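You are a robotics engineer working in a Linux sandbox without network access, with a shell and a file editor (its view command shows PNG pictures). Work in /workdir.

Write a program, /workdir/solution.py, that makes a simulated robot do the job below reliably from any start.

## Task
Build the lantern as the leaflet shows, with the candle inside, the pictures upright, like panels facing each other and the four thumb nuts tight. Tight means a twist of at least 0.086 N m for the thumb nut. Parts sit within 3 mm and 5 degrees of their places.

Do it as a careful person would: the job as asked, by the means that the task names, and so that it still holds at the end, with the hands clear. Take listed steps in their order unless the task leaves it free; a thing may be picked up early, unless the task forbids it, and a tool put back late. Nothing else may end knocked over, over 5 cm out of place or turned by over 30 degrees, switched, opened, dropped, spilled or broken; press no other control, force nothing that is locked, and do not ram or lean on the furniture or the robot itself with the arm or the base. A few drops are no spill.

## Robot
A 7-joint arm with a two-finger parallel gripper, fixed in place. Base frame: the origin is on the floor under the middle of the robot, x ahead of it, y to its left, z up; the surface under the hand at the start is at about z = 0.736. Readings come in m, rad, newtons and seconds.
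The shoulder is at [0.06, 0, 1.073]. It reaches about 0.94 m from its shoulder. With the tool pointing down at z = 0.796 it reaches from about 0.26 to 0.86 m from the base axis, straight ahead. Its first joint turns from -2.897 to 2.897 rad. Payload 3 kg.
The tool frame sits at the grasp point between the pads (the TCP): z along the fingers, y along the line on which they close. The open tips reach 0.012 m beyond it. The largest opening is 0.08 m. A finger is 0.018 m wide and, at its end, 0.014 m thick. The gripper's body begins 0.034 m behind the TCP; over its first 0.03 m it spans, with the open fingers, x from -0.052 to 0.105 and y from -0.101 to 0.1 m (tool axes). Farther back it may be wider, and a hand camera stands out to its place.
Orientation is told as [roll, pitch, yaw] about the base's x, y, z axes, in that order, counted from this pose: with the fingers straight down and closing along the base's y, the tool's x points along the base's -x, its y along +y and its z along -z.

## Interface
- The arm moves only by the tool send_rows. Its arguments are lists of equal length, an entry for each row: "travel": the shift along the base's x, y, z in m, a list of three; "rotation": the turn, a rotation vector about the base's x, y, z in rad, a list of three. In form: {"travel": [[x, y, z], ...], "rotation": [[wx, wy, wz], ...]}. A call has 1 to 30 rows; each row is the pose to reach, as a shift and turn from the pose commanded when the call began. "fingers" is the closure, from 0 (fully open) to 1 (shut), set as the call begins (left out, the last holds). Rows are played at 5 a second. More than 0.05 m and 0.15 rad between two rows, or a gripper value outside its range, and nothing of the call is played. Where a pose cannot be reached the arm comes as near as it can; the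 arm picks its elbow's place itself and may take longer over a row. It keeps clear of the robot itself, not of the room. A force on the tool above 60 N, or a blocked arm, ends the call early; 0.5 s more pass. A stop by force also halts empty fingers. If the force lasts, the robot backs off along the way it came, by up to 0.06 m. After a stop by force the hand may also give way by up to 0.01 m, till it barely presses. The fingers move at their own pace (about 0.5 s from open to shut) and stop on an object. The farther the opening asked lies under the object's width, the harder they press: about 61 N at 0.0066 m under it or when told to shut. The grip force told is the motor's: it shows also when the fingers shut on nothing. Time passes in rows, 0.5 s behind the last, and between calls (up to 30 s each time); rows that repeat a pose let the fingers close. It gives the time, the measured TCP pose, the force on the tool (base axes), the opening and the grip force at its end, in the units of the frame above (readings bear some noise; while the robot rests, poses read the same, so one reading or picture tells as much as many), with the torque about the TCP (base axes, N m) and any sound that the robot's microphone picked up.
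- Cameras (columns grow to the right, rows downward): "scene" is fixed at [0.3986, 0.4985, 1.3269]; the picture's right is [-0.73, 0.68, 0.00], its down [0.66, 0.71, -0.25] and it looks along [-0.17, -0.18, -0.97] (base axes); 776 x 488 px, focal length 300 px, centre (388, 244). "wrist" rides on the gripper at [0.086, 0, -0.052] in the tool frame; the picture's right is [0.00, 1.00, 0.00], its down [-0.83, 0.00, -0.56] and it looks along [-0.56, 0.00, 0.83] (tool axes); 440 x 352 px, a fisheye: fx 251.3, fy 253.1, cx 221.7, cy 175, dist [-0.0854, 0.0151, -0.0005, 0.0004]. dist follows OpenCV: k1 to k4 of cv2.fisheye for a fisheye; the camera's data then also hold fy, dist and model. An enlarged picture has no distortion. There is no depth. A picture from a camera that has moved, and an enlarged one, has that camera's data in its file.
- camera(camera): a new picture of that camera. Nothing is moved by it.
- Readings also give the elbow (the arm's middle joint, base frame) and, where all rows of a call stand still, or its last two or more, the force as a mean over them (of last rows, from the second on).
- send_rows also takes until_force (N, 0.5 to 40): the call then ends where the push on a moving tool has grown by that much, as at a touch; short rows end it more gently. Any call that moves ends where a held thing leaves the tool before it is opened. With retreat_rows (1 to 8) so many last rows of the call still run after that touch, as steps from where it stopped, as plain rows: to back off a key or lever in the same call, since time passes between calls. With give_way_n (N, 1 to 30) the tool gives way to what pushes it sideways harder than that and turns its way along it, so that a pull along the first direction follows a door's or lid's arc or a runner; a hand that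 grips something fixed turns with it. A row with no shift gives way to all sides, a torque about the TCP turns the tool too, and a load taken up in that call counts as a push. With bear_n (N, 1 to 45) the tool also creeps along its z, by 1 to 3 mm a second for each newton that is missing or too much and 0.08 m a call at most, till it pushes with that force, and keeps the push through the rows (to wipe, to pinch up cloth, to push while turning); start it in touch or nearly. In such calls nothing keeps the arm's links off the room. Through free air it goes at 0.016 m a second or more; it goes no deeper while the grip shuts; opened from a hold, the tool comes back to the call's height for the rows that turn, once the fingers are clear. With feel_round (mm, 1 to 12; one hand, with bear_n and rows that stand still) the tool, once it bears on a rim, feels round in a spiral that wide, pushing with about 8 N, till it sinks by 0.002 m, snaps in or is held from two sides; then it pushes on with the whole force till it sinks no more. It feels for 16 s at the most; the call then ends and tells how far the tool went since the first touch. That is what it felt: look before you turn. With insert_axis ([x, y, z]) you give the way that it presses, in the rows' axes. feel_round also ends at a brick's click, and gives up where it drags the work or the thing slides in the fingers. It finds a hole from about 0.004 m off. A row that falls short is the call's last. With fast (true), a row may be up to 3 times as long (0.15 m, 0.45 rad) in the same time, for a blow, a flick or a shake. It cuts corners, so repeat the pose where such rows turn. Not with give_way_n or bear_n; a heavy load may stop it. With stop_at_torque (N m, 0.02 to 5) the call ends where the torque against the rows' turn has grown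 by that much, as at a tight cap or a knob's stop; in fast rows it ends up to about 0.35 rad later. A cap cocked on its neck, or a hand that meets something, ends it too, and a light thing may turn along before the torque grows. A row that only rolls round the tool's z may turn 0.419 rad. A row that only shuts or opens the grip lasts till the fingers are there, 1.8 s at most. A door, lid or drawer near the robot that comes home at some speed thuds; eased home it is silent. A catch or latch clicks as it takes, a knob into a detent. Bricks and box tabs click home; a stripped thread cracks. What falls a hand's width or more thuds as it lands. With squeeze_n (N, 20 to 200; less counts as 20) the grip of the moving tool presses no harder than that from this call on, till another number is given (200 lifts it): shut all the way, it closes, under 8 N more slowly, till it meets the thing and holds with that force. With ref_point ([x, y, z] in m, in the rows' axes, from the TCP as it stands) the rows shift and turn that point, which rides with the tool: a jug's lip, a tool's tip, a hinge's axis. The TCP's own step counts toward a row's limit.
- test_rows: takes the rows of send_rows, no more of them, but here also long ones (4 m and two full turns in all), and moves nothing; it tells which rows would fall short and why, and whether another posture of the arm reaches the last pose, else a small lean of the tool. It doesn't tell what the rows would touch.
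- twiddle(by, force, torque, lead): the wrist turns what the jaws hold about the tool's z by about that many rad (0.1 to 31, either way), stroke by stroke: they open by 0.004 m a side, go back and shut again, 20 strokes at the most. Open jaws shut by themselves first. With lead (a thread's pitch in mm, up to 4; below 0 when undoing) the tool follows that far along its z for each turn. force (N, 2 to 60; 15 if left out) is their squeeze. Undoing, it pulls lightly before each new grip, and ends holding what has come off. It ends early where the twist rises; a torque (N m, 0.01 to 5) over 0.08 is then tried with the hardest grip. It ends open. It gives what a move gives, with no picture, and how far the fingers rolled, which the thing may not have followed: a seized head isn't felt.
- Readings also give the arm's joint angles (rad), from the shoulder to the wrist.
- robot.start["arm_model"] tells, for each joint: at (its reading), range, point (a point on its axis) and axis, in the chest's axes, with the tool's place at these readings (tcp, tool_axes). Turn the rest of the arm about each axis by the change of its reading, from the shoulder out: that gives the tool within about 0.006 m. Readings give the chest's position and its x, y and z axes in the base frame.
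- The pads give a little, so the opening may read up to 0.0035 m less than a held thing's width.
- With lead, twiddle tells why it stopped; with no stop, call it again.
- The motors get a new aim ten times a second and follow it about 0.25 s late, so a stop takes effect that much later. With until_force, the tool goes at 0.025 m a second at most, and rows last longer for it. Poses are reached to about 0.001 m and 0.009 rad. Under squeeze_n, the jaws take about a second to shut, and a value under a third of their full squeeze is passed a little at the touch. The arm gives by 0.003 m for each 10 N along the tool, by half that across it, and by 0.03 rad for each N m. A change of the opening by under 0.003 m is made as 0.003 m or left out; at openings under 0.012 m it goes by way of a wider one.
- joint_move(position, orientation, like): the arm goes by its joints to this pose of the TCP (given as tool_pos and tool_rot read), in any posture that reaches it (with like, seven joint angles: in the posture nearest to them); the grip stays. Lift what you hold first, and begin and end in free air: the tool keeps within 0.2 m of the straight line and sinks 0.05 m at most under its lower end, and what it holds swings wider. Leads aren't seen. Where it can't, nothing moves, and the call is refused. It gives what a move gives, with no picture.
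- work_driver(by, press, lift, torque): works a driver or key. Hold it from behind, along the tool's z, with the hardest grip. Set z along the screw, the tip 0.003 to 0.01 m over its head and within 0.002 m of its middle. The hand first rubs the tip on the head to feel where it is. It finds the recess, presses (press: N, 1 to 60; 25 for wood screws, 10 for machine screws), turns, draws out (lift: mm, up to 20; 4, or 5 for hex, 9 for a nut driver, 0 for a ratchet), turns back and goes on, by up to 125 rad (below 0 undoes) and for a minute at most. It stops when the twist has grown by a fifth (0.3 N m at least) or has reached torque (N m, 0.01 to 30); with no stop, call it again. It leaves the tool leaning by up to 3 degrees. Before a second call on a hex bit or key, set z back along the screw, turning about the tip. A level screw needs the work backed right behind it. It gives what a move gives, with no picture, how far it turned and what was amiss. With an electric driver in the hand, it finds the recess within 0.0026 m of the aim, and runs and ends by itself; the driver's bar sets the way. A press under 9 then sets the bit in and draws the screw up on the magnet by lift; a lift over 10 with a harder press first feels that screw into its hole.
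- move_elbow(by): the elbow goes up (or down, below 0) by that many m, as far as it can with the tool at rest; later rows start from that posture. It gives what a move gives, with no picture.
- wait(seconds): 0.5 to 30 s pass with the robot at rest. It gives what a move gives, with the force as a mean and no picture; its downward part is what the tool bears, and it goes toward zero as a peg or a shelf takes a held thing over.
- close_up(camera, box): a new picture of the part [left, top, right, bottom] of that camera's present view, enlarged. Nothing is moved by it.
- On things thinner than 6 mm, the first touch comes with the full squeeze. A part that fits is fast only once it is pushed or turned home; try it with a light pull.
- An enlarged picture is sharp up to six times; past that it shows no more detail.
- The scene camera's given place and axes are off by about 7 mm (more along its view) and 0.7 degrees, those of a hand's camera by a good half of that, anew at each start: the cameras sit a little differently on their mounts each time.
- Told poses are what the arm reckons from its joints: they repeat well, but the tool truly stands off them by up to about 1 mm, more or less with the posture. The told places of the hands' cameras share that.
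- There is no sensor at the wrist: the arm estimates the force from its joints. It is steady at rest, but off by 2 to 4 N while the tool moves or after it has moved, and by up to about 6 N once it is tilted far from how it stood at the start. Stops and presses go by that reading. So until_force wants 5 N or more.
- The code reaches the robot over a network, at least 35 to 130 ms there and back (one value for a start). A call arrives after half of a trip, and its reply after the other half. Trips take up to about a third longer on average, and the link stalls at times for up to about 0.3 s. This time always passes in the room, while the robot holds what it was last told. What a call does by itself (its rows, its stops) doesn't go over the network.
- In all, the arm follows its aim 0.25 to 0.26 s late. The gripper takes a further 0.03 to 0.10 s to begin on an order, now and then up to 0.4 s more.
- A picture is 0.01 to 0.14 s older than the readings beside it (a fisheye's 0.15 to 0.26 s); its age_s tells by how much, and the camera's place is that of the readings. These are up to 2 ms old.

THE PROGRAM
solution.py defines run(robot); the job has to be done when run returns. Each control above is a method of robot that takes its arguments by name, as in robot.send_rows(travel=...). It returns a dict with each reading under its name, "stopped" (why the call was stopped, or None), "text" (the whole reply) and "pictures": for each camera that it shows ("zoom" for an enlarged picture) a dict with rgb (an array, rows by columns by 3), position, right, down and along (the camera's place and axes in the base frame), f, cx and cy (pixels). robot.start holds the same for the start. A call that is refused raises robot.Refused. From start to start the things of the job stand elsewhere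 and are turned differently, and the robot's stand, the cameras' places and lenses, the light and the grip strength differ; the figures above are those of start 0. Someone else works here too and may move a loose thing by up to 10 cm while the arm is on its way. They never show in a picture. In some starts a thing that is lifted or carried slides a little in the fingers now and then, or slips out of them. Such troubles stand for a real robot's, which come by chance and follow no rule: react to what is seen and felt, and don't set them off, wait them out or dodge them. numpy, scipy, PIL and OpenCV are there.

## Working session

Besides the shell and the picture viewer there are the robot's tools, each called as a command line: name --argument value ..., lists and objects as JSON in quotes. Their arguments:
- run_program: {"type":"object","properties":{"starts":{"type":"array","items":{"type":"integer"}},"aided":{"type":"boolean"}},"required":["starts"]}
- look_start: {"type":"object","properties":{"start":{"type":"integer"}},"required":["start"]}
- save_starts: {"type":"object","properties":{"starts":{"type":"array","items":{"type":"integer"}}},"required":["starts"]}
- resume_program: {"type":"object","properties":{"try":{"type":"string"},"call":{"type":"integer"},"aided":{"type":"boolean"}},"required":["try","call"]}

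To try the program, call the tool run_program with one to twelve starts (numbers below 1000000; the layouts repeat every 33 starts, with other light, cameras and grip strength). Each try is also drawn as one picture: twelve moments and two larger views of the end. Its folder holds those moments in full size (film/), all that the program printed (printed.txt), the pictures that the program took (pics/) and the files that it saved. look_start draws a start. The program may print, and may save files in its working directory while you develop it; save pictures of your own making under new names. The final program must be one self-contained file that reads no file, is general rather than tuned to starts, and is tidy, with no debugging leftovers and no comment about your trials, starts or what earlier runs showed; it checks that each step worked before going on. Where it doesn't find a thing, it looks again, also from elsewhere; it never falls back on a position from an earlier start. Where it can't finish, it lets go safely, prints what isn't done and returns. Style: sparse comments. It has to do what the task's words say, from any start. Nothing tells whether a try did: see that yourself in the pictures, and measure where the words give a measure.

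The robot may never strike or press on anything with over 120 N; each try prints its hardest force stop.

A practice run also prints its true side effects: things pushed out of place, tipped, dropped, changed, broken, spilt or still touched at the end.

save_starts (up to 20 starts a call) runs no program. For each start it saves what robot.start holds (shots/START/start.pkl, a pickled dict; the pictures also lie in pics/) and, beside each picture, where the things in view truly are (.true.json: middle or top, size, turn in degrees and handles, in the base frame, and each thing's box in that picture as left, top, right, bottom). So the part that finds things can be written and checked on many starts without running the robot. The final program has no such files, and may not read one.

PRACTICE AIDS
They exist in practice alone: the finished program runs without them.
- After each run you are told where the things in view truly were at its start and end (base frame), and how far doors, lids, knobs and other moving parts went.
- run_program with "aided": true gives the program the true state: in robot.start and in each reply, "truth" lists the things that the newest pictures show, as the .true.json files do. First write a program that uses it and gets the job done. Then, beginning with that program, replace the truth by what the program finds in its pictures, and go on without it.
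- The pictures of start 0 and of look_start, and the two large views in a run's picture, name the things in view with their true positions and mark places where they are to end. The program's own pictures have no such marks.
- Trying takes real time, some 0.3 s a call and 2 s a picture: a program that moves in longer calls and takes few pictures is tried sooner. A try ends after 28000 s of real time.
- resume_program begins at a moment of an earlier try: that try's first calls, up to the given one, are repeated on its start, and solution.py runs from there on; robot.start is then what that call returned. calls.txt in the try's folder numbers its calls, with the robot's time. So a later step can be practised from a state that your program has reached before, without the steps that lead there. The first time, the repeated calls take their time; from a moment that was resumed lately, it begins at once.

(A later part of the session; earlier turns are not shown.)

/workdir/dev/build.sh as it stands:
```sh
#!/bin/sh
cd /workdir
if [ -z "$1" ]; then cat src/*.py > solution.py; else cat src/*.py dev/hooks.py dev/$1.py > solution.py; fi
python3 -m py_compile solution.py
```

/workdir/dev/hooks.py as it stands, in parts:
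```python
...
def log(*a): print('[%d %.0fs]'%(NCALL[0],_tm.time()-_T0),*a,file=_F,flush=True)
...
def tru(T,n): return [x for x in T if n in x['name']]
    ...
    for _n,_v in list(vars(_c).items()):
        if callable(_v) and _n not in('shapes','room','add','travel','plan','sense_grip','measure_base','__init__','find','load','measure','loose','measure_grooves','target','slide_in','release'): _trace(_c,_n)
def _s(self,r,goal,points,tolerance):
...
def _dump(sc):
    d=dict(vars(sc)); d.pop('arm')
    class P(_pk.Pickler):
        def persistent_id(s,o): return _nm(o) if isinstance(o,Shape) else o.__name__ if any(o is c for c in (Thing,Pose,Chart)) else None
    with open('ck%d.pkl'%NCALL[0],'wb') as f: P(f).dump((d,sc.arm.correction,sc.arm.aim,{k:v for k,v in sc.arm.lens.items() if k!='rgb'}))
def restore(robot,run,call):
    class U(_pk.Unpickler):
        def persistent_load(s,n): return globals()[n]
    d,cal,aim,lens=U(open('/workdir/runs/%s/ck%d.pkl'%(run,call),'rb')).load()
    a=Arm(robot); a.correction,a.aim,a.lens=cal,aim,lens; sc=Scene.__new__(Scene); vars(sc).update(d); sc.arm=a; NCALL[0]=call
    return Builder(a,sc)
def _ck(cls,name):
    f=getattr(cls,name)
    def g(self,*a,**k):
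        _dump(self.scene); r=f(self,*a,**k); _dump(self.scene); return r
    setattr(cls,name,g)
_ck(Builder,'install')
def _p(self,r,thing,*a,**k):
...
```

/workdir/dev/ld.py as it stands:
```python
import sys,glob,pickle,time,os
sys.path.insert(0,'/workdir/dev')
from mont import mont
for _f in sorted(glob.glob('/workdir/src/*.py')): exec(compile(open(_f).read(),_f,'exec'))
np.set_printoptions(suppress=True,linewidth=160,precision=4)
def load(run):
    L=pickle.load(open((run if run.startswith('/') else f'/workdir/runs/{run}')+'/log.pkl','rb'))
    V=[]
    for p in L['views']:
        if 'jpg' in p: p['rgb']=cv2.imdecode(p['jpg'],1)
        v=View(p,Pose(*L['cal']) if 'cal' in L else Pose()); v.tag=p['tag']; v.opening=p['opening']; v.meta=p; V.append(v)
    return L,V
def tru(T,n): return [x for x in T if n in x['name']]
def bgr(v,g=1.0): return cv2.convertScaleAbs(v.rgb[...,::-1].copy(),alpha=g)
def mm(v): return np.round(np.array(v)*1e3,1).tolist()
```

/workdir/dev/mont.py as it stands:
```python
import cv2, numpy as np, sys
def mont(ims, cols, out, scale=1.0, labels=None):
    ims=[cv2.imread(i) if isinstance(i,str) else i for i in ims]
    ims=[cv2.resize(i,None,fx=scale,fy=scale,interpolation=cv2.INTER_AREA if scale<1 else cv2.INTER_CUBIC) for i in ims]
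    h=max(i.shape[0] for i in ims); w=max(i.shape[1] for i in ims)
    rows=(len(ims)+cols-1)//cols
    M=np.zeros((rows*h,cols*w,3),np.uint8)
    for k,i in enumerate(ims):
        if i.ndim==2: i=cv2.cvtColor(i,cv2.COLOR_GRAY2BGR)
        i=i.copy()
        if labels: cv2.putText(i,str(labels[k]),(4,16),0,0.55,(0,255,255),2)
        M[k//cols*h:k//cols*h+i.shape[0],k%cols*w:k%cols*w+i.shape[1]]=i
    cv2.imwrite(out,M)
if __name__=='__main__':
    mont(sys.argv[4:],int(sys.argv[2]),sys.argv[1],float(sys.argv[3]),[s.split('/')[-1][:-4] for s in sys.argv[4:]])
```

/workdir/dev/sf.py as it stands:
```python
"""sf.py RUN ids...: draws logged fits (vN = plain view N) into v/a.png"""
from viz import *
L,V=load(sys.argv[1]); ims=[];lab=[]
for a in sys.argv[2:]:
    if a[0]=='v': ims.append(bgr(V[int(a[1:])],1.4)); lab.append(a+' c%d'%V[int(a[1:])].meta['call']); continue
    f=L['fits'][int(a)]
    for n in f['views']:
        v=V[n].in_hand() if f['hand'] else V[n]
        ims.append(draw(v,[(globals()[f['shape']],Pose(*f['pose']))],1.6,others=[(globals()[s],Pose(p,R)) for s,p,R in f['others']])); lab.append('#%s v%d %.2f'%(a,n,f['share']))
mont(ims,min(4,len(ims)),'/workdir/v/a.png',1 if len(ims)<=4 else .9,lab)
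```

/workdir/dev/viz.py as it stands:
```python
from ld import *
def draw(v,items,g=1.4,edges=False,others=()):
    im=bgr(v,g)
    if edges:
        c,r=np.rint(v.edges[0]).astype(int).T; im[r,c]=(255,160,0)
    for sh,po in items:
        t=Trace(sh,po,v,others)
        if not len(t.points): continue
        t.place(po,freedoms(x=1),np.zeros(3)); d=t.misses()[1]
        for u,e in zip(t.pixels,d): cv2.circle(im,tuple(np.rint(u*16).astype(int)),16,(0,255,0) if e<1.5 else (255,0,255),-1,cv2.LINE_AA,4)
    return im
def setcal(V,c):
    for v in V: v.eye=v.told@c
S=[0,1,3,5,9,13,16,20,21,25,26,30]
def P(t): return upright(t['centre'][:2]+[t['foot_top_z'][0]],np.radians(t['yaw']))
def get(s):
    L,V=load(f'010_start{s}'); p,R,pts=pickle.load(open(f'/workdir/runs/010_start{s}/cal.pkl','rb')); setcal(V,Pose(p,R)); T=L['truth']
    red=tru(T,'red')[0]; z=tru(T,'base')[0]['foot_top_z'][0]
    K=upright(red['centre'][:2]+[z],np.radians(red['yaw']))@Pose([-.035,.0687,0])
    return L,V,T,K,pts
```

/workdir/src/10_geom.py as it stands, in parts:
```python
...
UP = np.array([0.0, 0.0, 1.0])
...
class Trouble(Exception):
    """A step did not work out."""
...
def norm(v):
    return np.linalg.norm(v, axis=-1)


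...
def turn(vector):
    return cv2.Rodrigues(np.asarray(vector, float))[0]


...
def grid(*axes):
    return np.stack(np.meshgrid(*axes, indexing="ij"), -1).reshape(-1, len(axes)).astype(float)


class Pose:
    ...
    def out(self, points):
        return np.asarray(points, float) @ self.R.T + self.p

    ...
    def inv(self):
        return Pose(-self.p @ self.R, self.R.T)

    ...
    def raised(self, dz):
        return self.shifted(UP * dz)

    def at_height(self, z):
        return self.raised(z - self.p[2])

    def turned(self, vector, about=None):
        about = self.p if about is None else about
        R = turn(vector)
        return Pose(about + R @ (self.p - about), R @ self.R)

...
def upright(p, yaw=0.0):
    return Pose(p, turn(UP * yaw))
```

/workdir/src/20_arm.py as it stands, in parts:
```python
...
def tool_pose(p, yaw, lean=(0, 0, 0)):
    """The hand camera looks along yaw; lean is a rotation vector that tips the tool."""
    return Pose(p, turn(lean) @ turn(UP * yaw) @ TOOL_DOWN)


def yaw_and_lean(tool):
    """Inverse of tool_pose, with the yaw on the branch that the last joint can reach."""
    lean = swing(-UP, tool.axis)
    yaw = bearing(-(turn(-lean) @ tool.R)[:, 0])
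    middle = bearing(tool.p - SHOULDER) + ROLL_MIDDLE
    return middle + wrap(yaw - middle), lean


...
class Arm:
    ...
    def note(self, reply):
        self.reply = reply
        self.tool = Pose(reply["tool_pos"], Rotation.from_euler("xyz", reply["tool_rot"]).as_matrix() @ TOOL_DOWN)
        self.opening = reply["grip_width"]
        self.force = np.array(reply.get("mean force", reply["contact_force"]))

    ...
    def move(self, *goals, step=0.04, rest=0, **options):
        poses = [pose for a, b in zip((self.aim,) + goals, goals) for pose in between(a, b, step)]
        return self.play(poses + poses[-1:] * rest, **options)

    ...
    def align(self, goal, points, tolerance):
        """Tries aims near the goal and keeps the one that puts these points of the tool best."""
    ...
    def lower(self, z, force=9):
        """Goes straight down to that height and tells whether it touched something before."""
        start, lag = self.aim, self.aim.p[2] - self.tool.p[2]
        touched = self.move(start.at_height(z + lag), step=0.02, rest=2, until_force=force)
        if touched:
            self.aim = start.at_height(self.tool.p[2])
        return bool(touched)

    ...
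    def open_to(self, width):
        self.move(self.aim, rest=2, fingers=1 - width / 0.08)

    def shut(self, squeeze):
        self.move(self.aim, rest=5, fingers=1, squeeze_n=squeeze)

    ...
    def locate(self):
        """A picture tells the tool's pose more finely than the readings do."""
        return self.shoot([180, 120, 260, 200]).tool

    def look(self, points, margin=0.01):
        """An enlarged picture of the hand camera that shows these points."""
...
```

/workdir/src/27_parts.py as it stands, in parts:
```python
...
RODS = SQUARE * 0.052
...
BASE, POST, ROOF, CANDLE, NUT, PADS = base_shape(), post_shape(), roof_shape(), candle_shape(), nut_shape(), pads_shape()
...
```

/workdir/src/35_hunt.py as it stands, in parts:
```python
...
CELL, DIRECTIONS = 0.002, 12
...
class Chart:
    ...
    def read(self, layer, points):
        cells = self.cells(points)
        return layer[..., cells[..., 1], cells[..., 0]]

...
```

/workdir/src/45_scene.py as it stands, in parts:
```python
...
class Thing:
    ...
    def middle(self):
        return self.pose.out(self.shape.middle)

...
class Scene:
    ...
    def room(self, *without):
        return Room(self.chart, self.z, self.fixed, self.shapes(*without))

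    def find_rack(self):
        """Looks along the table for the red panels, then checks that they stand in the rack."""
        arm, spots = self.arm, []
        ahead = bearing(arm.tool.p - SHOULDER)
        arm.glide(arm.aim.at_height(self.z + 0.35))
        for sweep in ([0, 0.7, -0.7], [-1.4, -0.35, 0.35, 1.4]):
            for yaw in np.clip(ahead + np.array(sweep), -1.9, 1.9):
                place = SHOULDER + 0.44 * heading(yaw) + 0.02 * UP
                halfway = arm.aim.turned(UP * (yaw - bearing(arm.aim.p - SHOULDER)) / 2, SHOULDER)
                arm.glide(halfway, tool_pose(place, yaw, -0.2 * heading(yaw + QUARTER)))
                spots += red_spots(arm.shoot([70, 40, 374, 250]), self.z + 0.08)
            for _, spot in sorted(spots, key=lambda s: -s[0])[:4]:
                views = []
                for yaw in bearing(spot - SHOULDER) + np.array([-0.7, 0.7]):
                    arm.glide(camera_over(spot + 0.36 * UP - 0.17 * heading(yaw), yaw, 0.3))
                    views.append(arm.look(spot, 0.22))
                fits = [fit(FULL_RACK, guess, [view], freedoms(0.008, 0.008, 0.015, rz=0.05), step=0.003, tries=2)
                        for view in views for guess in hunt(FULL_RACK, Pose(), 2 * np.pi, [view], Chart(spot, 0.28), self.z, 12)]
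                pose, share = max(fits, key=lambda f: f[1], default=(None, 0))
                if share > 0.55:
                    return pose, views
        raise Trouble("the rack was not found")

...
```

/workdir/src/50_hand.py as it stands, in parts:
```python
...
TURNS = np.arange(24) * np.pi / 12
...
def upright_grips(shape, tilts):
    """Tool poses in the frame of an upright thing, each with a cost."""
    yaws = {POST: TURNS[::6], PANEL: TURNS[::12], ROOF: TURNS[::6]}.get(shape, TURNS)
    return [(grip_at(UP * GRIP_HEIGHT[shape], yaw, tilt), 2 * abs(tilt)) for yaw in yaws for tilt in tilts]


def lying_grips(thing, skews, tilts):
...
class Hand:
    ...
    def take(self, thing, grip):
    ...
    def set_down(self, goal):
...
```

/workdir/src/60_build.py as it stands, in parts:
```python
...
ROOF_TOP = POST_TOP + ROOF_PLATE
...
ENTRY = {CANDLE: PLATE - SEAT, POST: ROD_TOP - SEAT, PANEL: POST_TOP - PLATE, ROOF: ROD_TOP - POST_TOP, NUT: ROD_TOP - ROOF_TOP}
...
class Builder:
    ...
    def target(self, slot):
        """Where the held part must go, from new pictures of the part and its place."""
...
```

View /workdir/runs/018_start0/film.png

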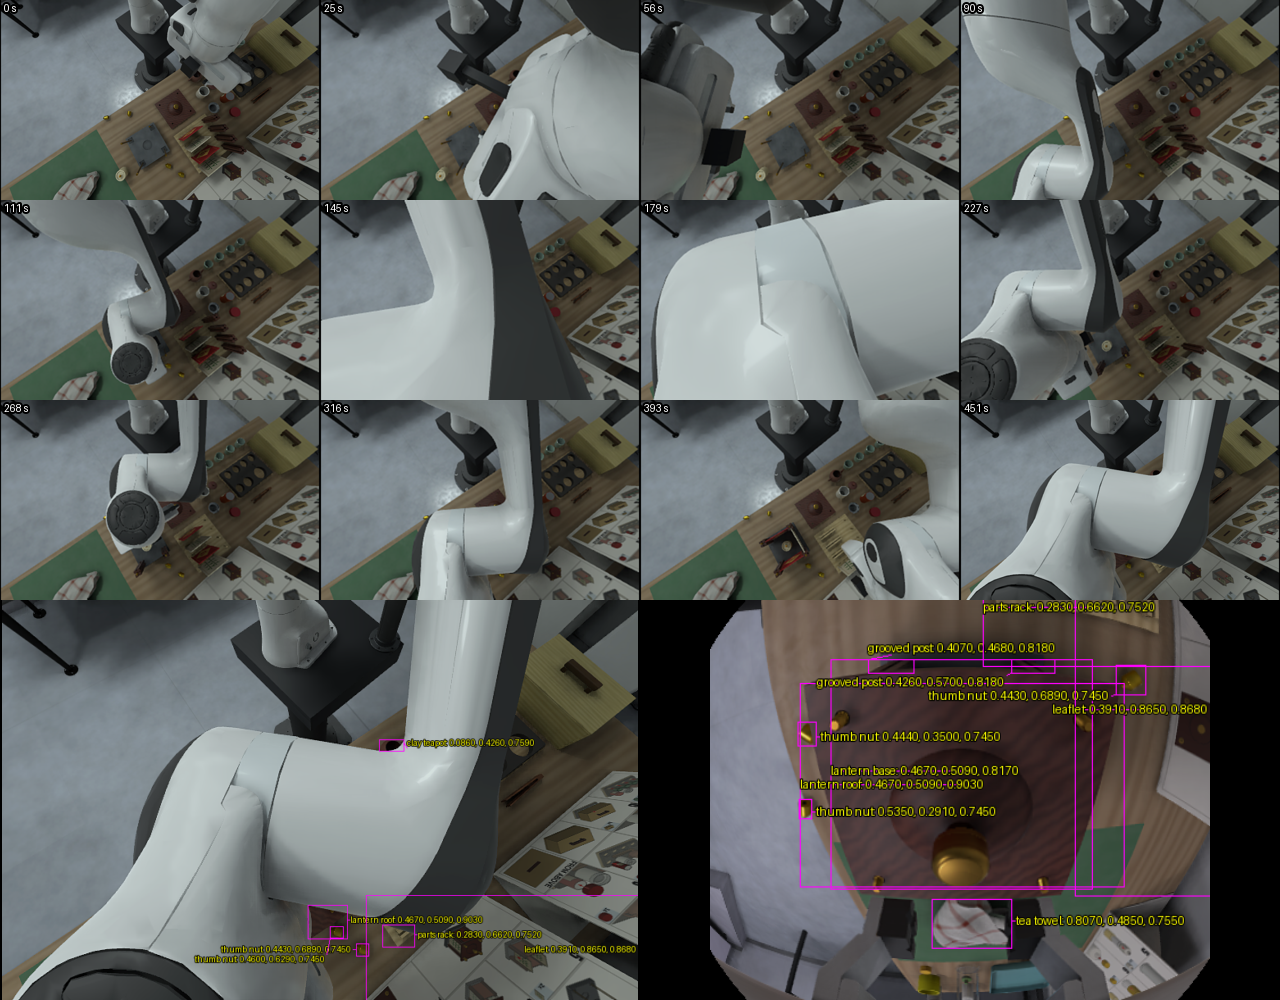

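```bash
cd /workdir && python3 - <<'E'
p='src/45_scene.py'; s=open(p).read()
s=s.replace('''    def find_rack(self):''','''    def free_spots(self, thing, radius, count=40):
        """Open places on the table, each with a cost."""
        gaps = cv2.distanceTransform(np.uint8(self.room(thing).heights == 0), cv2.DIST_L2, 5) * CELL
        steps = np.arange(-0.27, 0.28, 0.03)
        places = grid(self.middle[0] + steps, self.middle[1] + steps, [self.z])
        gap, inland = self.chart.read(gaps, places), self.chart.read(self.inland, places)
        cost = 0.03 / np.clip(gap, 0.01, 0.09) + 0.05 / np.clip(inland, 0.01, 0.15) + norm(places - thing.pose.p)
        order = [i for i in np.argsort(cost) if min(gap[i], inland[i]) > radius]
        return [(places[i], cost[i] - cost[order[0]]) for i in order[:count]]

    def find_rack(self):''')
open(p,'w').write(s)
p='src/50_hand.py'; s=open(p).read()
s=s.rstrip()+'''

    def stand_up(self, thing):
        lean = Pose(UP * 0.002, turn([0.2, 0, 0]))
        goals = [(upright(place, yaw) @ lean, cost) for place, cost in self.scene.free_spots(thing, 0.04) for yaw in TURNS[::2]]
        plan = self.plan(thing, lying_grips(thing, [0], [0.8]) + lying_grips(thing, [np.pi], [-0.57]), goals)
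        if not plan:
            raise Trouble(f"no way to stand the {thing.name} up")
        self.take(thing, plan[0])
        self.set_down(plan[1])
        thing.pose = upright(thing.pose.p, thing.pose.yaw).at_height(self.scene.z)


'''
open(p,'w').write(s)
p='dev/hooks.py'; s=open(p).read()
s=s.replace("_ck(Builder,'install')","_ck(Builder,'install'); _ck(Hand,'stand_up')").replace("'load','measure',","'load','free_spots','measure',")
open(p,'w').write(s)
E
cat > dev/e4.py <<'E'
def main(robot):
    b=restore(robot,'018_start0',291); a,sc,h=b.arm,b.scene,b.hand
    def truth(n='nut'): log([(t['centre'],t['tilt'],t['yaw']) for t in tru(robot.close_up(camera='wrist',box=[40,0,400,352]).get('truth'),n)])
    for nut in sc.nuts[:1]:
        h.stand_up(nut); truth()
        slots=[upright(RODS[0]+UP*ROOF_TOP,yaw) for yaw in TURNS]
        plan=h.plan(nut,upright_grips(NUT,[0]),[(sc.base.pose@s,0) for s in slots])
        slot=sc.base.pose.inv()@plan[1]
        h.take(nut,plan[0])
        tool=b.target(slot)@h.grip.inv()
        a.align(tool.raised(ENTRY[NUT]+.005),h.grip.out([[0,0,0]]),.0004)
        a.lower(tool.p[2],6); truth(); a.look(a.tool.p,.03); log('z',tool.p[2]); _dump(sc)
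        for k in range(3):
            a.note(robot.twiddle(by=12,lead=1.0,torque=0.15,force=20)); log(a.reply['text'].split(']]')[-1],a.tool.p[2]-tool.p[2],a.reply['time'],a.reply['joint angles']); truth(); a.look(a.tool.p,.03)
E
dev/build.sh e4
```

```text
(no output)
```

resume_program --try "018_start0" --call 291 --aided true

```text
start 0: the program ran to its end; ended at 649 s after 48 calls; force stops 0; side effects: none; picture: runs/019_start0/film.png
truly, at the start (base frame, m): lantern base middle [0.467, 0.509, 0.817], turned -11.0 degrees; battery candle middle [0.613, 0.524, 0.769], turned 157.0 degrees; lantern roof middle [0.266, 0.473, 0.758], turned -8.0 degrees; grooved post middle [0.207, 0.604, 0.806], turned -8.0 degrees; red lantern panel middle [0.309, 0.589, 0.804], turned -8.0 degrees; grooved post middle [0.213, 0.649, 0.806], turned -8.0 degrees; cream lantern panel middle [0.315, 0.633, 0.804], turned -8.0 degrees; grooved post middle [0.219, 0.693, 0.806], turned -8.0 degrees; red lantern panel middle [0.321, 0.678, 0.804], turned -8.0 degrees; grooved post middle [0.225, 0.738, 0.806], turned -8.0 degrees; cream lantern panel middle [0.327, 0.722, 0.804], turned -8.0 degrees; thumb nut middle [0.444, 0.35, 0.745], turned 43.0 degrees; thumb nut middle [0.443, 0.689, 0.745], turned -63.0 degrees; thumb nut middle [0.535, 0.291, 0.745], turned -29.0 degrees; thumb nut middle [0.46, 0.629, 0.745], turned -61.0 degrees; small pitcher middle [0.126, 0.507, 0.763], turned -7.0 degrees
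truly, at the end (base frame, m): lantern base middle [0.467, 0.51, 0.817], turned -11.0 degrees; lantern roof middle [0.468, 0.51, 0.903], turned -11.0 degrees; grooved post middle [0.406, 0.469, 0.818], turned 80.0 degrees; thumb nut middle [0.444, 0.35, 0.745], turned 43.0 degrees; thumb nut middle [0.427, 0.571, 0.901], turned -45.0 degrees; parts rack middle [0.283, 0.662, 0.752], turned -8.0 degrees; leaflet middle [0.391, 0.865, 0.868], turned -4.0 degrees; tea strainer middle [0.139, 0.591, 0.75], turned -7.0 degrees; small pitcher middle [0.126, 0.507, 0.763], turned -7.0 degrees; tea caddy middle [0.06, 0.6, 0.764], turned -7.0 degrees; caddy lid middle [0.073, 0.674, 0.744], turned -7.0 degrees; tea towel middle [0.807, 0.485, 0.755], its own corners [[0.816, 0.574, 0.738], [0.9, 0.527, 0.737], [0.867, 0.537, 0.77], [0.733, 0.424, 0.737]], 25% lying open
```

```bash
cd /workdir && cut -c1-420 runs/019_start0/log.txt | grep -v "errors"; cd dev; python3 -c "
from ld import *
L,V=load('019_start0'); print(len(V))"
```

```text
[291 408s] stand_up nut
[291 408s]   plan nut tilt 0.80/0.57 clear 0.016/0.006
[291 408s] take nut
[294 413s]   fit#0 take NUT 0.85 [0.6, 0.1, 0.0] [0.0, 0.0, 2.0]
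[297 416s]     LOWER False 0.1 [1.85, 0.12, 1.56]
[298 417s]     send_rows {'fingers': 1, 'squeeze_n': 200} stop:  F [1.7, 0.1, 1.6] T [-0.22, -0.09, -0.14] w 0.0168 
[299 418s] set_down
[302 426s]   fit#1 sense_grip NUT 0.90 [0.3, 0.6, -0.2] [-4.2, -3.9, -0.3]
[304 429s]     LOWER False 0.1 [1.45, 0.22, 1.82]
[307 432s] [([0.444, 0.35, 0.745], 90, 43.0), ([0.443, 0.689, 0.745], 90, -63.0), ([0.62, 0.402, 0.748], 0, -90.0), ([0.46, 0.629, 0.745], 90, -61.0)]
[307 432s]   plan nut tilt 0.00/0.00 clear 0.022/0.002
[307 432s] take nut
[310 436s]   fit#2 take NUT 0.69 [0.6, 1.1, 0.0] [0.0, 0.0, 0.0]
[313 439s]     LOWER False 0.1 [0.35, -0.87, 0.69]
[314 441s]     send_rows {'fingers': 1, 'squeeze_n': 200} stop:  F [0.3, -0.9, 0.5] T [-0.21, -0.06, -0.05] w 0.0165 
[317 447s]   fit#3 sense_grip NUT 0.69 [0.3, 0.1, -0.1] [-3.6, -26.6, -0.1]
[319 449s]   fit#4 measure_base BASE 0.80 [0.1, -0.1, 0.0] [-5.0, -1.1, 2.4]
[327 456s]     ALIGNED tool-axes [[-0.3, -0.3, 0.3]] [2.2, -1.9, -1.7]
[328 459s]     LOWER True 6.0 [-0.4, -1.7, 1.8]
[329 460s] [([0.444, 0.35, 0.745], 90, 43.0), ([0.443, 0.689, 0.745], 90, -63.0), ([0.426, 0.57, 0.907], 0, -130.0), ([0.46, 0.629, 0.745], 90, -61.0)]
[330 461s] z 0.9028106737226809
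[331 549s]     twiddle {'by': 12, 'lead': 1.0, 'torque': 0.15, 'force': 20} stop:  F [0.7, -1.6, 0.5] T [0.12, -0.08, -0.11] w 0.0281 
fingers rolled: 12.008
strokes: 5
[331 549s]     KEY fingers rolled 12.008
[331 549s]     KEY strokes 5
[331 549s] 
fingers rolled: 12.008
strokes: 5 0.005289326277319151 551.3 [1.1, 0.578, -0.122, 1.677, 0.124, 0.895, 0.82]
[332 550s] [([0.444, 0.35, 0.745], 90, 43.0), ([0.443, 0.689, 0.745], 90, -63.0), ([0.426, 0.571, 0.905], 0, -102.0), ([0.46, 0.629, 0.745], 90, -61.0)]
[334 638s]     twiddle {'by': 12, 'lead': 1.0, 'torque': 0.15, 'force': 20} stop:  F [1.9, -0.8, 0.1] T [-0.08, 0.32, 0.04] w 0.0277 
fingers rolled: 12.008
strokes: 5
[334 638s]     KEY fingers rolled 12.008
[334 638s]     KEY strokes 5
[334 638s] 
fingers rolled: 12.008
strokes: 5 0.003089326277319171 600.0 [0.829, 0.586, 0.19, 1.679, -0.093, 0.89, 0.403]
[335 639s] [([0.444, 0.35, 0.745], 90, 43.0), ([0.443, 0.689, 0.745], 90, -63.0), ([0.426, 0.571, 0.903], 0, -75.0), ([0.46, 0.629, 0.745], 90, -61.0)]
[337 734s]     twiddle {'by': 12, 'lead': 1.0, 'torque': 0.15, 'force': 20} stop:  F [-0.4, 0.5, 0.8] T [-0.24, -0.13, -0.12] w 0.0271 
fingers rolled: 12.008
strokes: 6
[337 734s]     KEY fingers rolled 12.008
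[337 734s]     KEY strokes 6
[337 734s] 
fingers rolled: 12.008
strokes: 6 0.0010893262773191692 649.3 [0.691, 0.618, 0.353, 1.665, -0.208, 0.915, -0.073]
[338 735s] [([0.444, 0.35, 0.745], 90, 43.0), ([0.443, 0.689, 0.745], 90, -63.0), ([0.427, 0.571, 0.901], 0, -45.0), ([0.46, 0.629, 0.745], 90, -61.0)]
18
```

```bash
cd /workdir; ls -l --time-style=full-iso runs/010_start*/log.pkl runs/010_start0/solution.py runs/009*/printed.txt runs/018*/ck*.pkl runs/018*/solution.py | awk '{print $7,$9}' | head -24
cat > dev/e4.py <<'E'
def main(robot):
    b=restore(robot,'019_start0',330); a,sc,h=b.arm,b.scene,b.hand; NCALL[0]=339
    def truth(n='nut'): log([(t['centre'],t['tilt'],t['yaw']) for t in tru(robot.close_up(camera='wrist',box=[40,0,400,352]).get('truth'),n)])
    for tq in (.12,.2,.3,.5,1.0):
        a.note(robot.twiddle(by=12,lead=1.0,torque=tq,force=20)); log(a.reply['text'].split(']]')[-1],a.tool.p[2]-.9028,a.reply['time'],a.reply['joint angles']); truth(); truth('base'); a.look(a.tool.p,.03)
E
dev/build.sh e4; cd dev; python3 sf.py 019_start0 0 1 2 3 4 v14 v17
```

```text
02:38:06.195810197 runs/009_start18/printed.txt
02:38:02.436998738 runs/009_start22/printed.txt
02:38:05.352167473 runs/009_start4/printed.txt
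02:43:30.190731122 runs/010_start0/log.pkl
02:42:49.011702272 runs/010_start0/solution.py
02:43:45.706731777 runs/010_start1/log.pkl
02:43:34.818731318 runs/010_start13/log.pkl
02:43:32.126731204 runs/010_start16/log.pkl
02:43:12.373370792 runs/010_start20/log.pkl
02:43:14.458902004 runs/010_start21/log.pkl
02:43:14.450730458 runs/010_start25/log.pkl
02:43:13.798730431 runs/010_start26/log.pkl
02:43:44.890731742 runs/010_start3/log.pkl
02:43:43.798731696 runs/010_start30/log.pkl
02:43:32.123191758 runs/010_start5/log.pkl
02:43:45.306731760 runs/010_start9/log.pkl
03:23:58.395005772 runs/018_start0/ck112.pkl
03:24:39.198628767 runs/018_start0/ck131.pkl
03:25:36.441024410 runs/018_start0/ck161.pkl
03:26:35.657028394 runs/018_start0/ck193.pkl
03:27:18.742658531 runs/018_start0/ck217.pkl
03:28:01.599200185 runs/018_start0/ck240.pkl
03:28:40.670658081 runs/018_start0/ck261.pkl
03:29:14.448649671 runs/018_start0/ck291.pkl
```

View /workdir/v/a.png

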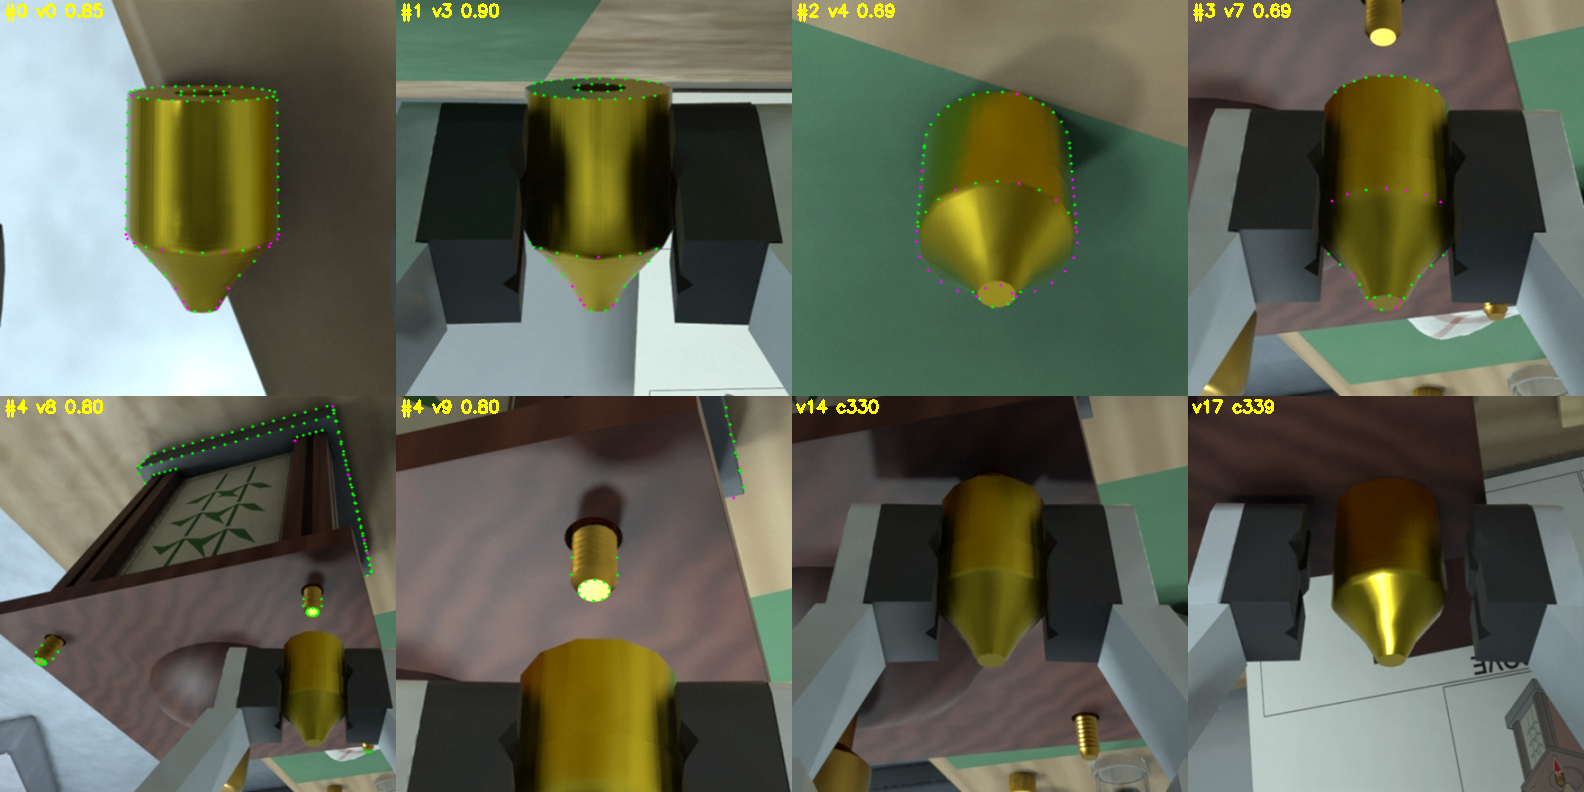

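resume_program --try "019_start0" --call 339 --aided true

```text
start 0: the program ran to its end; ended at 805 s after 20 calls; force stops 0; side effects: none; picture: runs/020_start0/film.png
truly, at the start (base frame, m): lantern base middle [0.467, 0.509, 0.817], turned -11.0 degrees; battery candle middle [0.613, 0.524, 0.769], turned 157.0 degrees; lantern roof middle [0.266, 0.473, 0.758], turned -8.0 degrees; grooved post middle [0.207, 0.604, 0.806], turned -8.0 degrees; red lantern panel middle [0.309, 0.589, 0.804], turned -8.0 degrees; grooved post middle [0.213, 0.649, 0.806], turned -8.0 degrees; cream lantern panel middle [0.315, 0.633, 0.804], turned -8.0 degrees; grooved post middle [0.219, 0.693, 0.806], turned -8.0 degrees; red lantern panel middle [0.321, 0.678, 0.804], turned -8.0 degrees; grooved post middle [0.225, 0.738, 0.806], turned -8.0 degrees; cream lantern panel middle [0.327, 0.722, 0.804], turned -8.0 degrees; thumb nut middle [0.444, 0.35, 0.745], turned 43.0 degrees; thumb nut middle [0.443, 0.689, 0.745], turned -63.0 degrees; thumb nut middle [0.535, 0.291, 0.745], turned -29.0 degrees; thumb nut middle [0.46, 0.629, 0.745], turned -61.0 degrees; small pitcher middle [0.126, 0.507, 0.763], turned -7.0 degrees
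truly, at the end (base frame, m): lantern base middle [0.342, 0.532, 0.817], turned -128.0 degrees; lantern roof middle [0.341, 0.533, 0.903], turned -128.0 degrees; thumb nut middle [0.444, 0.35, 0.745], turned 43.0 degrees; thumb nut middle [0.415, 0.541, 0.9], turned 82.0 degrees; parts rack middle [0.267, 0.735, 0.752], turned -7.0 degrees; leaflet middle [0.398, 0.907, 0.868], turned -7.0 degrees; tea caddy middle [0.06, 0.6, 0.764], turned -7.0 degrees; caddy lid middle [0.073, 0.674, 0.744], turned -7.0 degrees; tea towel middle [0.807, 0.485, 0.755], its own corners [[0.816, 0.574, 0.738], [0.9, 0.527, 0.737], [0.867, 0.537, 0.77], [0.733, 0.424, 0.737]], 25% lying open
```

```bash
cd /workdir && cut -c1-420 runs/020_start0/log.txt | grep -v "errors\|KEY\|^fingers\|^strokes"; grep KEY runs/020_start0/log.txt | cut -c1-250
```

```text
[340 346s]     twiddle {'by': 12, 'lead': 1.0, 'torque': 0.12, 'force': 20} stop: the twist at the wrist rose to the torque asked for F [0.1, -1.4, 1.7] T [0.04, 0.04, -0.03] w 0.0274 
[340 346s] 
stopped: the twist at the wrist rose to the torque asked for 0.0007999999999999119 664.0 [0.764, 0.607, 0.267, 1.662, -0.148, 0.915, 0.393]
[341 347s] [([0.444, 0.35, 0.745], 90, 43.0), ([0.443, 0.689, 0.745], 90, -63.0), ([0.427, 0.571, 0.901], 0, -132.0), ([0.46, 0.629, 0.745], 90, -61.0)]
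[342 347s] [([0.468, 0.51, 0.817], 0, -11.0)]
[344 376s]     twiddle {'by': 12, 'lead': 1.0, 'torque': 0.2, 'force': 20} stop: the twist at the wrist rose to the torque asked for F [1.2, -2.4, 1.8] T [0.19, 0.08, -0.1] w 0.0284 
[344 376s] 
stopped: the twist at the wrist rose to the torque asked for 0.0008999999999999009 680.1 [0.75, 0.607, 0.284, 1.665, -0.168, 0.908, 0.302]
[345 376s] [([0.443, 0.689, 0.745], 90, -63.0), ([0.427, 0.572, 0.901], 0, -141.0), ([0.46, 0.629, 0.745], 90, -61.0)]
[346 377s] [([0.468, 0.51, 0.817], 0, -12.0)]
[348 528s]     twiddle {'by': 12, 'lead': 1.0, 'torque': 0.3, 'force': 20} stop: the twist at the wrist rose to the torque asked for F [0.2, -0.9, 1.2] T [0.06, -0.11, -0.12] w 0.0284 
[348 528s] 
stopped: the twist at the wrist rose to the torque asked for 0.0010999999999999899 751.7 [0.546, 0.649, 0.518, 1.672, -0.346, 0.922, -0.895]
[349 529s] [([0.443, 0.689, 0.745], 90, -63.0), ([0.431, 0.567, 0.901], 0, 96.0), ([0.46, 0.629, 0.745], 90, -61.0)]
[350 530s] [([0.361, 0.542, 0.817], 0, -115.0)]
[352 603s]     twiddle {'by': 12, 'lead': 1.0, 'torque': 0.5, 'force': 20} stop: the twist at the wrist rose to the torque asked for F [0.2, -0.5, 0.7] T [0.02, -0.08, -0.21] w 0.0274 
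[352 603s] 
stopped: the twist at the wrist rose to the torque asked for 0.0013999999999999568 787.4 [0.805, 0.567, 0.204, 1.717, -0.129, 0.874, 0.017]
[353 604s] [([0.443, 0.689, 0.745], 90, -63.0), ([0.426, 0.553, 0.901], 0, 89.0), ([0.46, 0.629, 0.745], 90, -61.0)]
[354 604s] [([0.355, 0.536, 0.817], 0, -121.0)]
[356 631s]     twiddle {'by': 12, 'lead': 1.0, 'torque': 1.0, 'force': 20} stop: the grip shut on nothing F [-0.3, -1.1, 3.0] T [0.27, -0.06, -0.2] w 0.0 
[356 631s] 
stopped: the grip shut on nothing -0.0010000000000000009 804.6 [0.78, 0.56, 0.229, 1.74, -0.147, 0.862, -0.031]
[357 631s] [([0.443, 0.689, 0.745], 90, -63.0), ([0.415, 0.541, 0.9], 0, 82.0), ([0.46, 0.629, 0.745], 90, -61.0)]
[358 632s] [([0.342, 0.532, 0.817], 0, -128.0)]
[340 346s]     KEY fingers rolled 1.518
[340 346s]     KEY strokes 3
[344 376s]     KEY fingers rolled 0.925
[344 376s]     KEY strokes 2
[348 528s]     KEY fingers rolled 6.981
[348 528s]     KEY strokes 9
[352 603s]     KEY fingers rolled 4.171
[352 603s]     KEY strokes 5
[356 631s]     KEY fingers rolled 0.716
[356 631s]     KEY strokes 1
```

```bash
cd /workdir
cat > dev/e4.py <<'E'
def main(robot):
    b=restore(robot,'019_start0',330); a,sc,h=b.arm,b.scene,b.hand; NCALL[0]=339
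    def truth():
        T=robot.close_up(camera='wrist',box=[40,0,400,352]).get('truth'); return [t['yaw'] for t in T if 'base' in t['name'] or 'nut' in t['name'] and t['centre'][2]>.8]
    def rd(s,n=6):
        t=[robot._r.wait(seconds=.5)['ft_torque'][2] for _ in range(n)]; log('RD',s,t,'%.3f'%np.mean(t),truth(),'%.3f'%(a.locate().yaw))
    rd('start',10); log(robot._r.wait(seconds=3)['text'])
    log([t for t in robot.close_up(camera='wrist',box=[40,0,400,352]).get('truth') if 'nut' in t['name'] and t['centre'][2]>.8])
    a.note(robot.twiddle(by=12,lead=1.0,torque=.12,force=20)); a.aim=a.locate(); rd('tw')
    a.shut(200); rd('shut')
    for k in range(7):
        a.move(a.aim.turned(-UP*.035),rest=2); rd('step%d'%k)
    a.open_to(.028); rd('open')
    a.shut(200); rd('shut')
    for k in range(6):
        a.move(a.aim.turned(UP*.07),rest=2); rd('back%d'%k)
    a.open_to(.028); rd('open')
E
dev/build.sh e4
```

```text
(no output)
```

resume_program --try "019_start0" --call 339 --aided true

```text
start 0: the program ran to its end; ended at 815 s after 177 calls; force stops 0; side effects: none; picture: runs/021_start0/film.png
truly, at the start (base frame, m): lantern base middle [0.467, 0.509, 0.817], turned -11.0 degrees; battery candle middle [0.613, 0.524, 0.769], turned 157.0 degrees; lantern roof middle [0.266, 0.473, 0.758], turned -8.0 degrees; grooved post middle [0.207, 0.604, 0.806], turned -8.0 degrees; red lantern panel middle [0.309, 0.589, 0.804], turned -8.0 degrees; grooved post middle [0.213, 0.649, 0.806], turned -8.0 degrees; cream lantern panel middle [0.315, 0.633, 0.804], turned -8.0 degrees; grooved post middle [0.219, 0.693, 0.806], turned -8.0 degrees; red lantern panel middle [0.321, 0.678, 0.804], turned -8.0 degrees; grooved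 post middle [0.225, 0.738, 0.806], turned -8.0 degrees; cream lantern panel middle [0.327, 0.722, 0.804], turned -8.0 degrees; thumb nut middle [0.444, 0.35, 0.745], turned 43.0 degrees; thumb nut middle [0.443, 0.689, 0.745], turned -63.0 degrees; thumb nut middle [0.535, 0.291, 0.745], turned -29.0 degrees; thumb nut middle [0.46, 0.629, 0.745], turned -61.0 degrees; small pitcher middle [0.126, 0.507, 0.763], turned -7.0 degrees
truly, at the end (base frame, m): lantern base middle [0.465, 0.509, 0.817], turned -13.0 degrees; lantern roof middle [0.466, 0.509, 0.903], turned -13.0 degrees; grooved post middle [0.427, 0.571, 0.818], turned 75.0 degrees; cream lantern panel middle [0.415, 0.521, 0.82], turned 77.0 degrees; grooved post middle [0.403, 0.47, 0.818], turned 78.0 degrees; thumb nut middle [0.444, 0.35, 0.745], turned 43.0 degrees; thumb nut middle [0.443, 0.689, 0.745], turned -63.0 degrees; thumb nut middle [0.426, 0.571, 0.901], turned -125.0 degrees; thumb nut middle [0.46, 0.629, 0.745], turned -61.0 degrees; parts rack middle [0.283, 0.662, 0.752], turned -8.0 degrees; leaflet middle [0.391, 0.865, 0.868], turned -4.0 degrees; tea strainer middle [0.139, 0.591, 0.75], turned -7.0 degrees; clay teapot middle [0.086, 0.426, 0.759], turned -7.0 degrees; tea towel middle [0.807, 0.485, 0.755], its own corners [[0.816, 0.574, 0.738], [0.9, 0.527, 0.737], [0.867, 0.537, 0.77], [0.733, 0.424, 0.737]], 25% lying open
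```

```bash
cd /workdir && cut -c1-420 runs/021_start0/log.txt
```

```text
[341 8s] RD start [-0.12, -0.1, -0.13, -0.1, -0.1, -0.09, -0.1, -0.1, -0.12, -0.11] -0.107 [-11.0, -45.0] -1.956
[341 10s] time: 663.4
tool_pos: [0.4267, 0.5705, 0.9039]
tool_rot: [0.038, 0.007, 1.187]
contact_force: [-0.4, 0.4, 0.8]
mean force: [-0.34, 0.41, 0.8]
ft_torque: [-0.23, -0.15, -0.1]
grip_width: 0.0271
finger_force: 0.1
joint angles: [0.691, 0.618, 0.353, 1.665, -0.208, 0.915, -0.073]
elbow: [0.231, 0.1791, 1.2861]
chest position: [0.0001, -0.0001, 1.0729]
chest axes: [[1.0, 0.0, 0.0], [0.0, 1.0, 0.0], [0.0, 0.0, 1.0]]
[342 10s] [{'name': 'thumb nut', 'centre': [0.427, 0.571, 0.901], 'size': [0.018, 0.018, 0.024], 'yaw': -45.0, 'tilt': 0, 'foot_top_z': [0.889, 0.913]}]
[343 43s]     twiddle {'by': 12, 'lead': 1.0, 'torque': 0.12, 'force': 20} stop: the twist at the wrist rose to the torque asked for F [1.5, 0.2, 1.0] T [-0.36, 0.13, -0.09] w 0.0277 
[343 43s]     KEY fingers rolled 1.745
[343 43s]     KEY strokes 3
[346 49s] RD tw [-0.09, -0.06, -0.1, -0.08, -0.1, -0.08] -0.085 [-11.0, -135.0] -2.767
[347 54s]     send_rows {'fingers': 1, 'squeeze_n': 200} stop:  F [1.1, -0.5, 2.0] T [-0.6, 0.29, -0.15] w 0.0162 
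[349 75s] RD shut [-0.09, -0.09, -0.15, -0.04, -0.07, -0.01] -0.075 [-11.0, -135.0] -2.767
[352 99s] RD step0 [-0.13, -0.03, -0.15, -0.14, -0.1, -0.15] -0.117 [-11.0, -137.0] -2.802
[355 124s] RD step1 [-0.12, -0.14, -0.1, -0.17, -0.09, -0.09] -0.118 [-11.0, -139.0] -2.831
[358 148s] RD step2 [-0.32, -0.15, -0.28, -0.3, -0.12, -0.21] -0.230 [-12.0, -141.0] -2.869
[361 172s] RD step3 [0.14, 0.11, 0.0, -0.1, -0.15, -0.1] -0.017 [-12.0, -143.0] -2.904
[364 197s] RD step4 [0.07, 0.01, -0.25, -0.27, -0.25, -0.07] -0.127 [-12.0, -145.0] -2.940
[367 222s] RD step5 [-0.28, -0.02, -0.19, -0.08, -0.07, -0.3] -0.157 [-12.0, -146.0] -2.974
[370 248s] RD step6 [-0.13, -0.12, -0.07, -0.27, -0.17, -0.31] -0.178 [-13.0, -148.0] -3.007
[373 254s] RD open [-0.08, -0.08, -0.06, -0.07, -0.08, -0.07] -0.073 [-13.0, -148.0] -3.007
[374 259s]     send_rows {'fingers': 1, 'squeeze_n': 200} stop:  F [2.0, -1.4, 0.2] T [0.39, -0.02, 0.01] w 0.0162 
[376 280s] RD shut [-0.21, 0.08, -0.13, -0.15, -0.06, -0.23] -0.117 [-13.0, -148.0] -3.007
[379 304s] RD back0 [-0.3, -0.3, -0.28, -0.27, -0.24, -0.18] -0.262 [-13.0, -145.0] -2.941
[382 326s] RD back1 [-0.2, -0.2, -0.12, -0.15, -0.25, -0.2] -0.187 [-13.0, -141.0] -2.874
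[385 349s] RD back2 [-0.17, -0.17, -0.19, -0.14, -0.18, -0.14] -0.165 [-13.0, -137.0] -2.801
[388 370s] RD back3 [-0.14, -0.15, -0.11, -0.12, -0.12, -0.13] -0.128 [-13.0, -133.0] -2.729
[391 393s] RD back4 [-0.24, -0.28, -0.28, -0.25, -0.22, -0.26] -0.255 [-13.0, -129.0] -2.659
[394 416s] RD back5 [-0.27, -0.26, -0.27, -0.29, -0.27, -0.28] -0.273 [-13.0, -125.0] -2.587
[397 423s] RD open [-0.22, -0.23, -0.2, -0.2, -0.21, -0.21] -0.212 [-13.0, -125.0] -2.587
```

```bash
cd /workdir && cat > dev/e4.py <<'E'
def main(robot):
    b=restore(robot,'019_start0',330); a,sc,h=b.arm,b.scene,b.hand; NCALL[0]=339
    def truth():
        T=robot.close_up(camera='wrist',box=[40,0,400,352]).get('truth'); return [t['yaw'] for t in T if 'base' in t['name'] or 'nut' in t['name'] and t['centre'][2]>.8]
    def rd(s,n=3):
        t=[a.reply['ft_torque'][2]]+[robot._r.wait(seconds=.5)['ft_torque'][2] for _ in range(n)]; log('RD',s,t,'%.3f'%np.mean(t),truth(),'%.3f'%(a.locate().yaw),a.force,a.opening)
    t=a.locate(); a.aim=t; a.align(tool_pose(t.p,yaw_and_lean(t)[0]),np.zeros((1,3)),.0006)
    a.shut(20); rd('shut')
    for d in [.2]*4+[.07]*15:
        a.move(a.aim.turned(-UP*d),rest=1); rd('step')
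    a.open_to(.028); rd('open')
E
dev/build.sh e4
```

```text
(no output)
```

resume_program --try "019_start0" --call 339 --aided true

```text
start 0: the program ran to its end; ended at 742 s after 129 calls; force stops 0; side effects: none; picture: runs/022_start0/film.png
truly, at the start (base frame, m): lantern base middle [0.467, 0.509, 0.817], turned -11.0 degrees; battery candle middle [0.613, 0.524, 0.769], turned 157.0 degrees; lantern roof middle [0.266, 0.473, 0.758], turned -8.0 degrees; grooved post middle [0.207, 0.604, 0.806], turned -8.0 degrees; red lantern panel middle [0.309, 0.589, 0.804], turned -8.0 degrees; grooved post middle [0.213, 0.649, 0.806], turned -8.0 degrees; cream lantern panel middle [0.315, 0.633, 0.804], turned -8.0 degrees; grooved post middle [0.219, 0.693, 0.806], turned -8.0 degrees; red lantern panel middle [0.321, 0.678, 0.804], turned -8.0 degrees; grooved post middle [0.225, 0.738, 0.806], turned -8.0 degrees; cream lantern panel middle [0.327, 0.722, 0.804], turned -8.0 degrees; thumb nut middle [0.444, 0.35, 0.745], turned 43.0 degrees; thumb nut middle [0.443, 0.689, 0.745], turned -63.0 degrees; thumb nut middle [0.535, 0.291, 0.745], turned -29.0 degrees; thumb nut middle [0.46, 0.629, 0.745], turned -61.0 degrees; small pitcher middle [0.126, 0.507, 0.763], turned -7.0 degrees
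truly, at the end (base frame, m): lantern base middle [0.468, 0.509, 0.817], turned -12.0 degrees; lantern roof middle [0.467, 0.509, 0.903], turned -12.0 degrees; grooved post middle [0.529, 0.549, 0.818], turned 78.0 degrees; red lantern panel middle [0.48, 0.56, 0.82], turned 168.0 degrees; grooved post middle [0.427, 0.57, 0.818], turned 77.0 degrees; cream lantern panel middle [0.417, 0.52, 0.82], turned 78.0 degrees; grooved post middle [0.406, 0.469, 0.818], turned 80.0 degrees; thumb nut middle [0.443, 0.689, 0.745], turned -63.0 degrees; thumb nut middle [0.427, 0.571, 0.901], turned -142.0 degrees; thumb nut middle [0.46, 0.629, 0.745], turned -61.0 degrees; parts rack middle [0.283, 0.662, 0.752], turned -8.0 degrees; leaflet middle [0.391, 0.865, 0.868], turned -4.0 degrees; small pitcher middle [0.126, 0.507, 0.763], turned -7.0 degrees; clay teapot middle [0.086, 0.426, 0.759], turned -7.0 degrees; tea towel middle [0.807, 0.485, 0.755], its own corners [[0.816, 0.574, 0.738], [0.9, 0.527, 0.737], [0.867, 0.537, 0.77], [0.733, 0.424, 0.737]], 25% lying open
```

```bash
cd /workdir && cut -c1-420 runs/022_start0/log.txt
```

```text
[342 2s]     ALIGNED tool-axes [[0.1, 0.5, 0.1]] [-9.1, 0.4, -0.4]
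[343 7s]     send_rows {'fingers': 1, 'squeeze_n': 20} stop:  F [-0.3, -1.3, 2.2] T [-0.07, 0.04, -0.1] w 0.0168 
[345 18s] RD shut [-0.1, -0.09, -0.1, -0.07] -0.090 [-11.0, -45.0] -1.955 [-0.36 -1.34  2.16] 0.0168
[348 32s] RD step [-0.07, -0.06, -0.01, -0.03] -0.043 [-11.0, -57.0] -2.153 [-0.4 -1.1  1.7] 0.0168
[351 46s] RD step [-0.12, -0.09, -0.13, -0.12] -0.115 [-11.0, -69.0] -2.356 [ 1.2 -0.7  0.1] 0.0168
[354 60s] RD step [-0.05, -0.07, -0.05, -0.07] -0.060 [-11.0, -80.0] -2.554 [ 0.2 -0.3  0.2] 0.0168
[357 73s] RD step [-0.17, -0.18, -0.16, -0.15] -0.165 [-11.0, -91.0] -2.752 [0.1 0.1 0.6] 0.0168
[360 86s] RD step [-0.06, -0.07, -0.07, -0.06] -0.065 [-11.0, -95.0] -2.823 [-0.6 -1.2  0.8] 0.0168
[363 98s] RD step [0.05, 0.01, 0.02, 0.02] 0.025 [-11.0, -99.0] -2.890 [-0.4 -0.4  2.1] 0.0168
[366 109s] RD step [-0.21, -0.23, -0.21, -0.22] -0.217 [-11.0, -103.0] -2.961 [0.7 0.5 0.7] 0.0168
[369 119s] RD step [-0.22, -0.18, -0.2, -0.16] -0.190 [-11.0, -108.0] -3.035 [-0.5  2.3  0.2] 0.0168
[372 132s] RD step [-0.2, -0.2, -0.2, -0.18] -0.195 [-11.0, -112.0] -3.103 [-0.2  0.3  1. ] 0.0168
[375 143s] RD step [-0.05, -0.05, -0.05, -0.06] -0.053 [-11.0, -116.0] 3.111 [-0.6  0.8  0.6] 0.0168
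[378 153s] RD step [-0.11, -0.09, -0.09, -0.09] -0.095 [-11.0, -119.0] 3.044 [-1.8  3.5  0.3] 0.0168
[381 163s] RD step [-0.03, -0.03, 0.0, -0.01] -0.017 [-11.0, -123.0] 2.973 [ 0.1 -0.1  1.9] 0.0168
[384 174s] RD step [-0.08, -0.07, -0.07, -0.07] -0.073 [-11.0, -128.0] 2.901 [ 1.3 -0.6  1.5] 0.0168
[387 186s] RD step [-0.1, -0.12, -0.11, -0.12] -0.113 [-11.0, -132.0] 2.830 [-0.2 -0.2  1.8] 0.0168
[390 197s] RD step [0.04, 0.02, 0.01, 0.01] 0.020 [-11.0, -135.0] 2.765 [ 2.5 -1.8  0.7] 0.0168
[393 209s] RD step [-0.07, -0.14, -0.14, -0.17] -0.130 [-11.0, -139.0] 2.692 [-0.4 -0.8  1.1] 0.0168
[396 221s] RD step [0.2, 0.19, 0.18, 0.16] 0.183 [-11.0, -141.0] 2.620 [ 0.7 -1.8  1. ] 0.0168
[399 233s] RD step [-0.08, -0.1, -0.12, -0.13] -0.107 [-11.0, -141.0] 2.553 [ 1.4  0.6 -0.3] 0.0168
[402 246s] RD step [0.02, 0.01, 0.0, -0.02] 0.002 [-12.0, -142.0] 2.483 [2.1 1.2 1.1] 0.0172
[405 250s] RD open [-0.06, -0.06, -0.05, -0.06] -0.057 [-12.0, -142.0] 2.483 [ 2.05 -1.49  1.17] 0.0281
```

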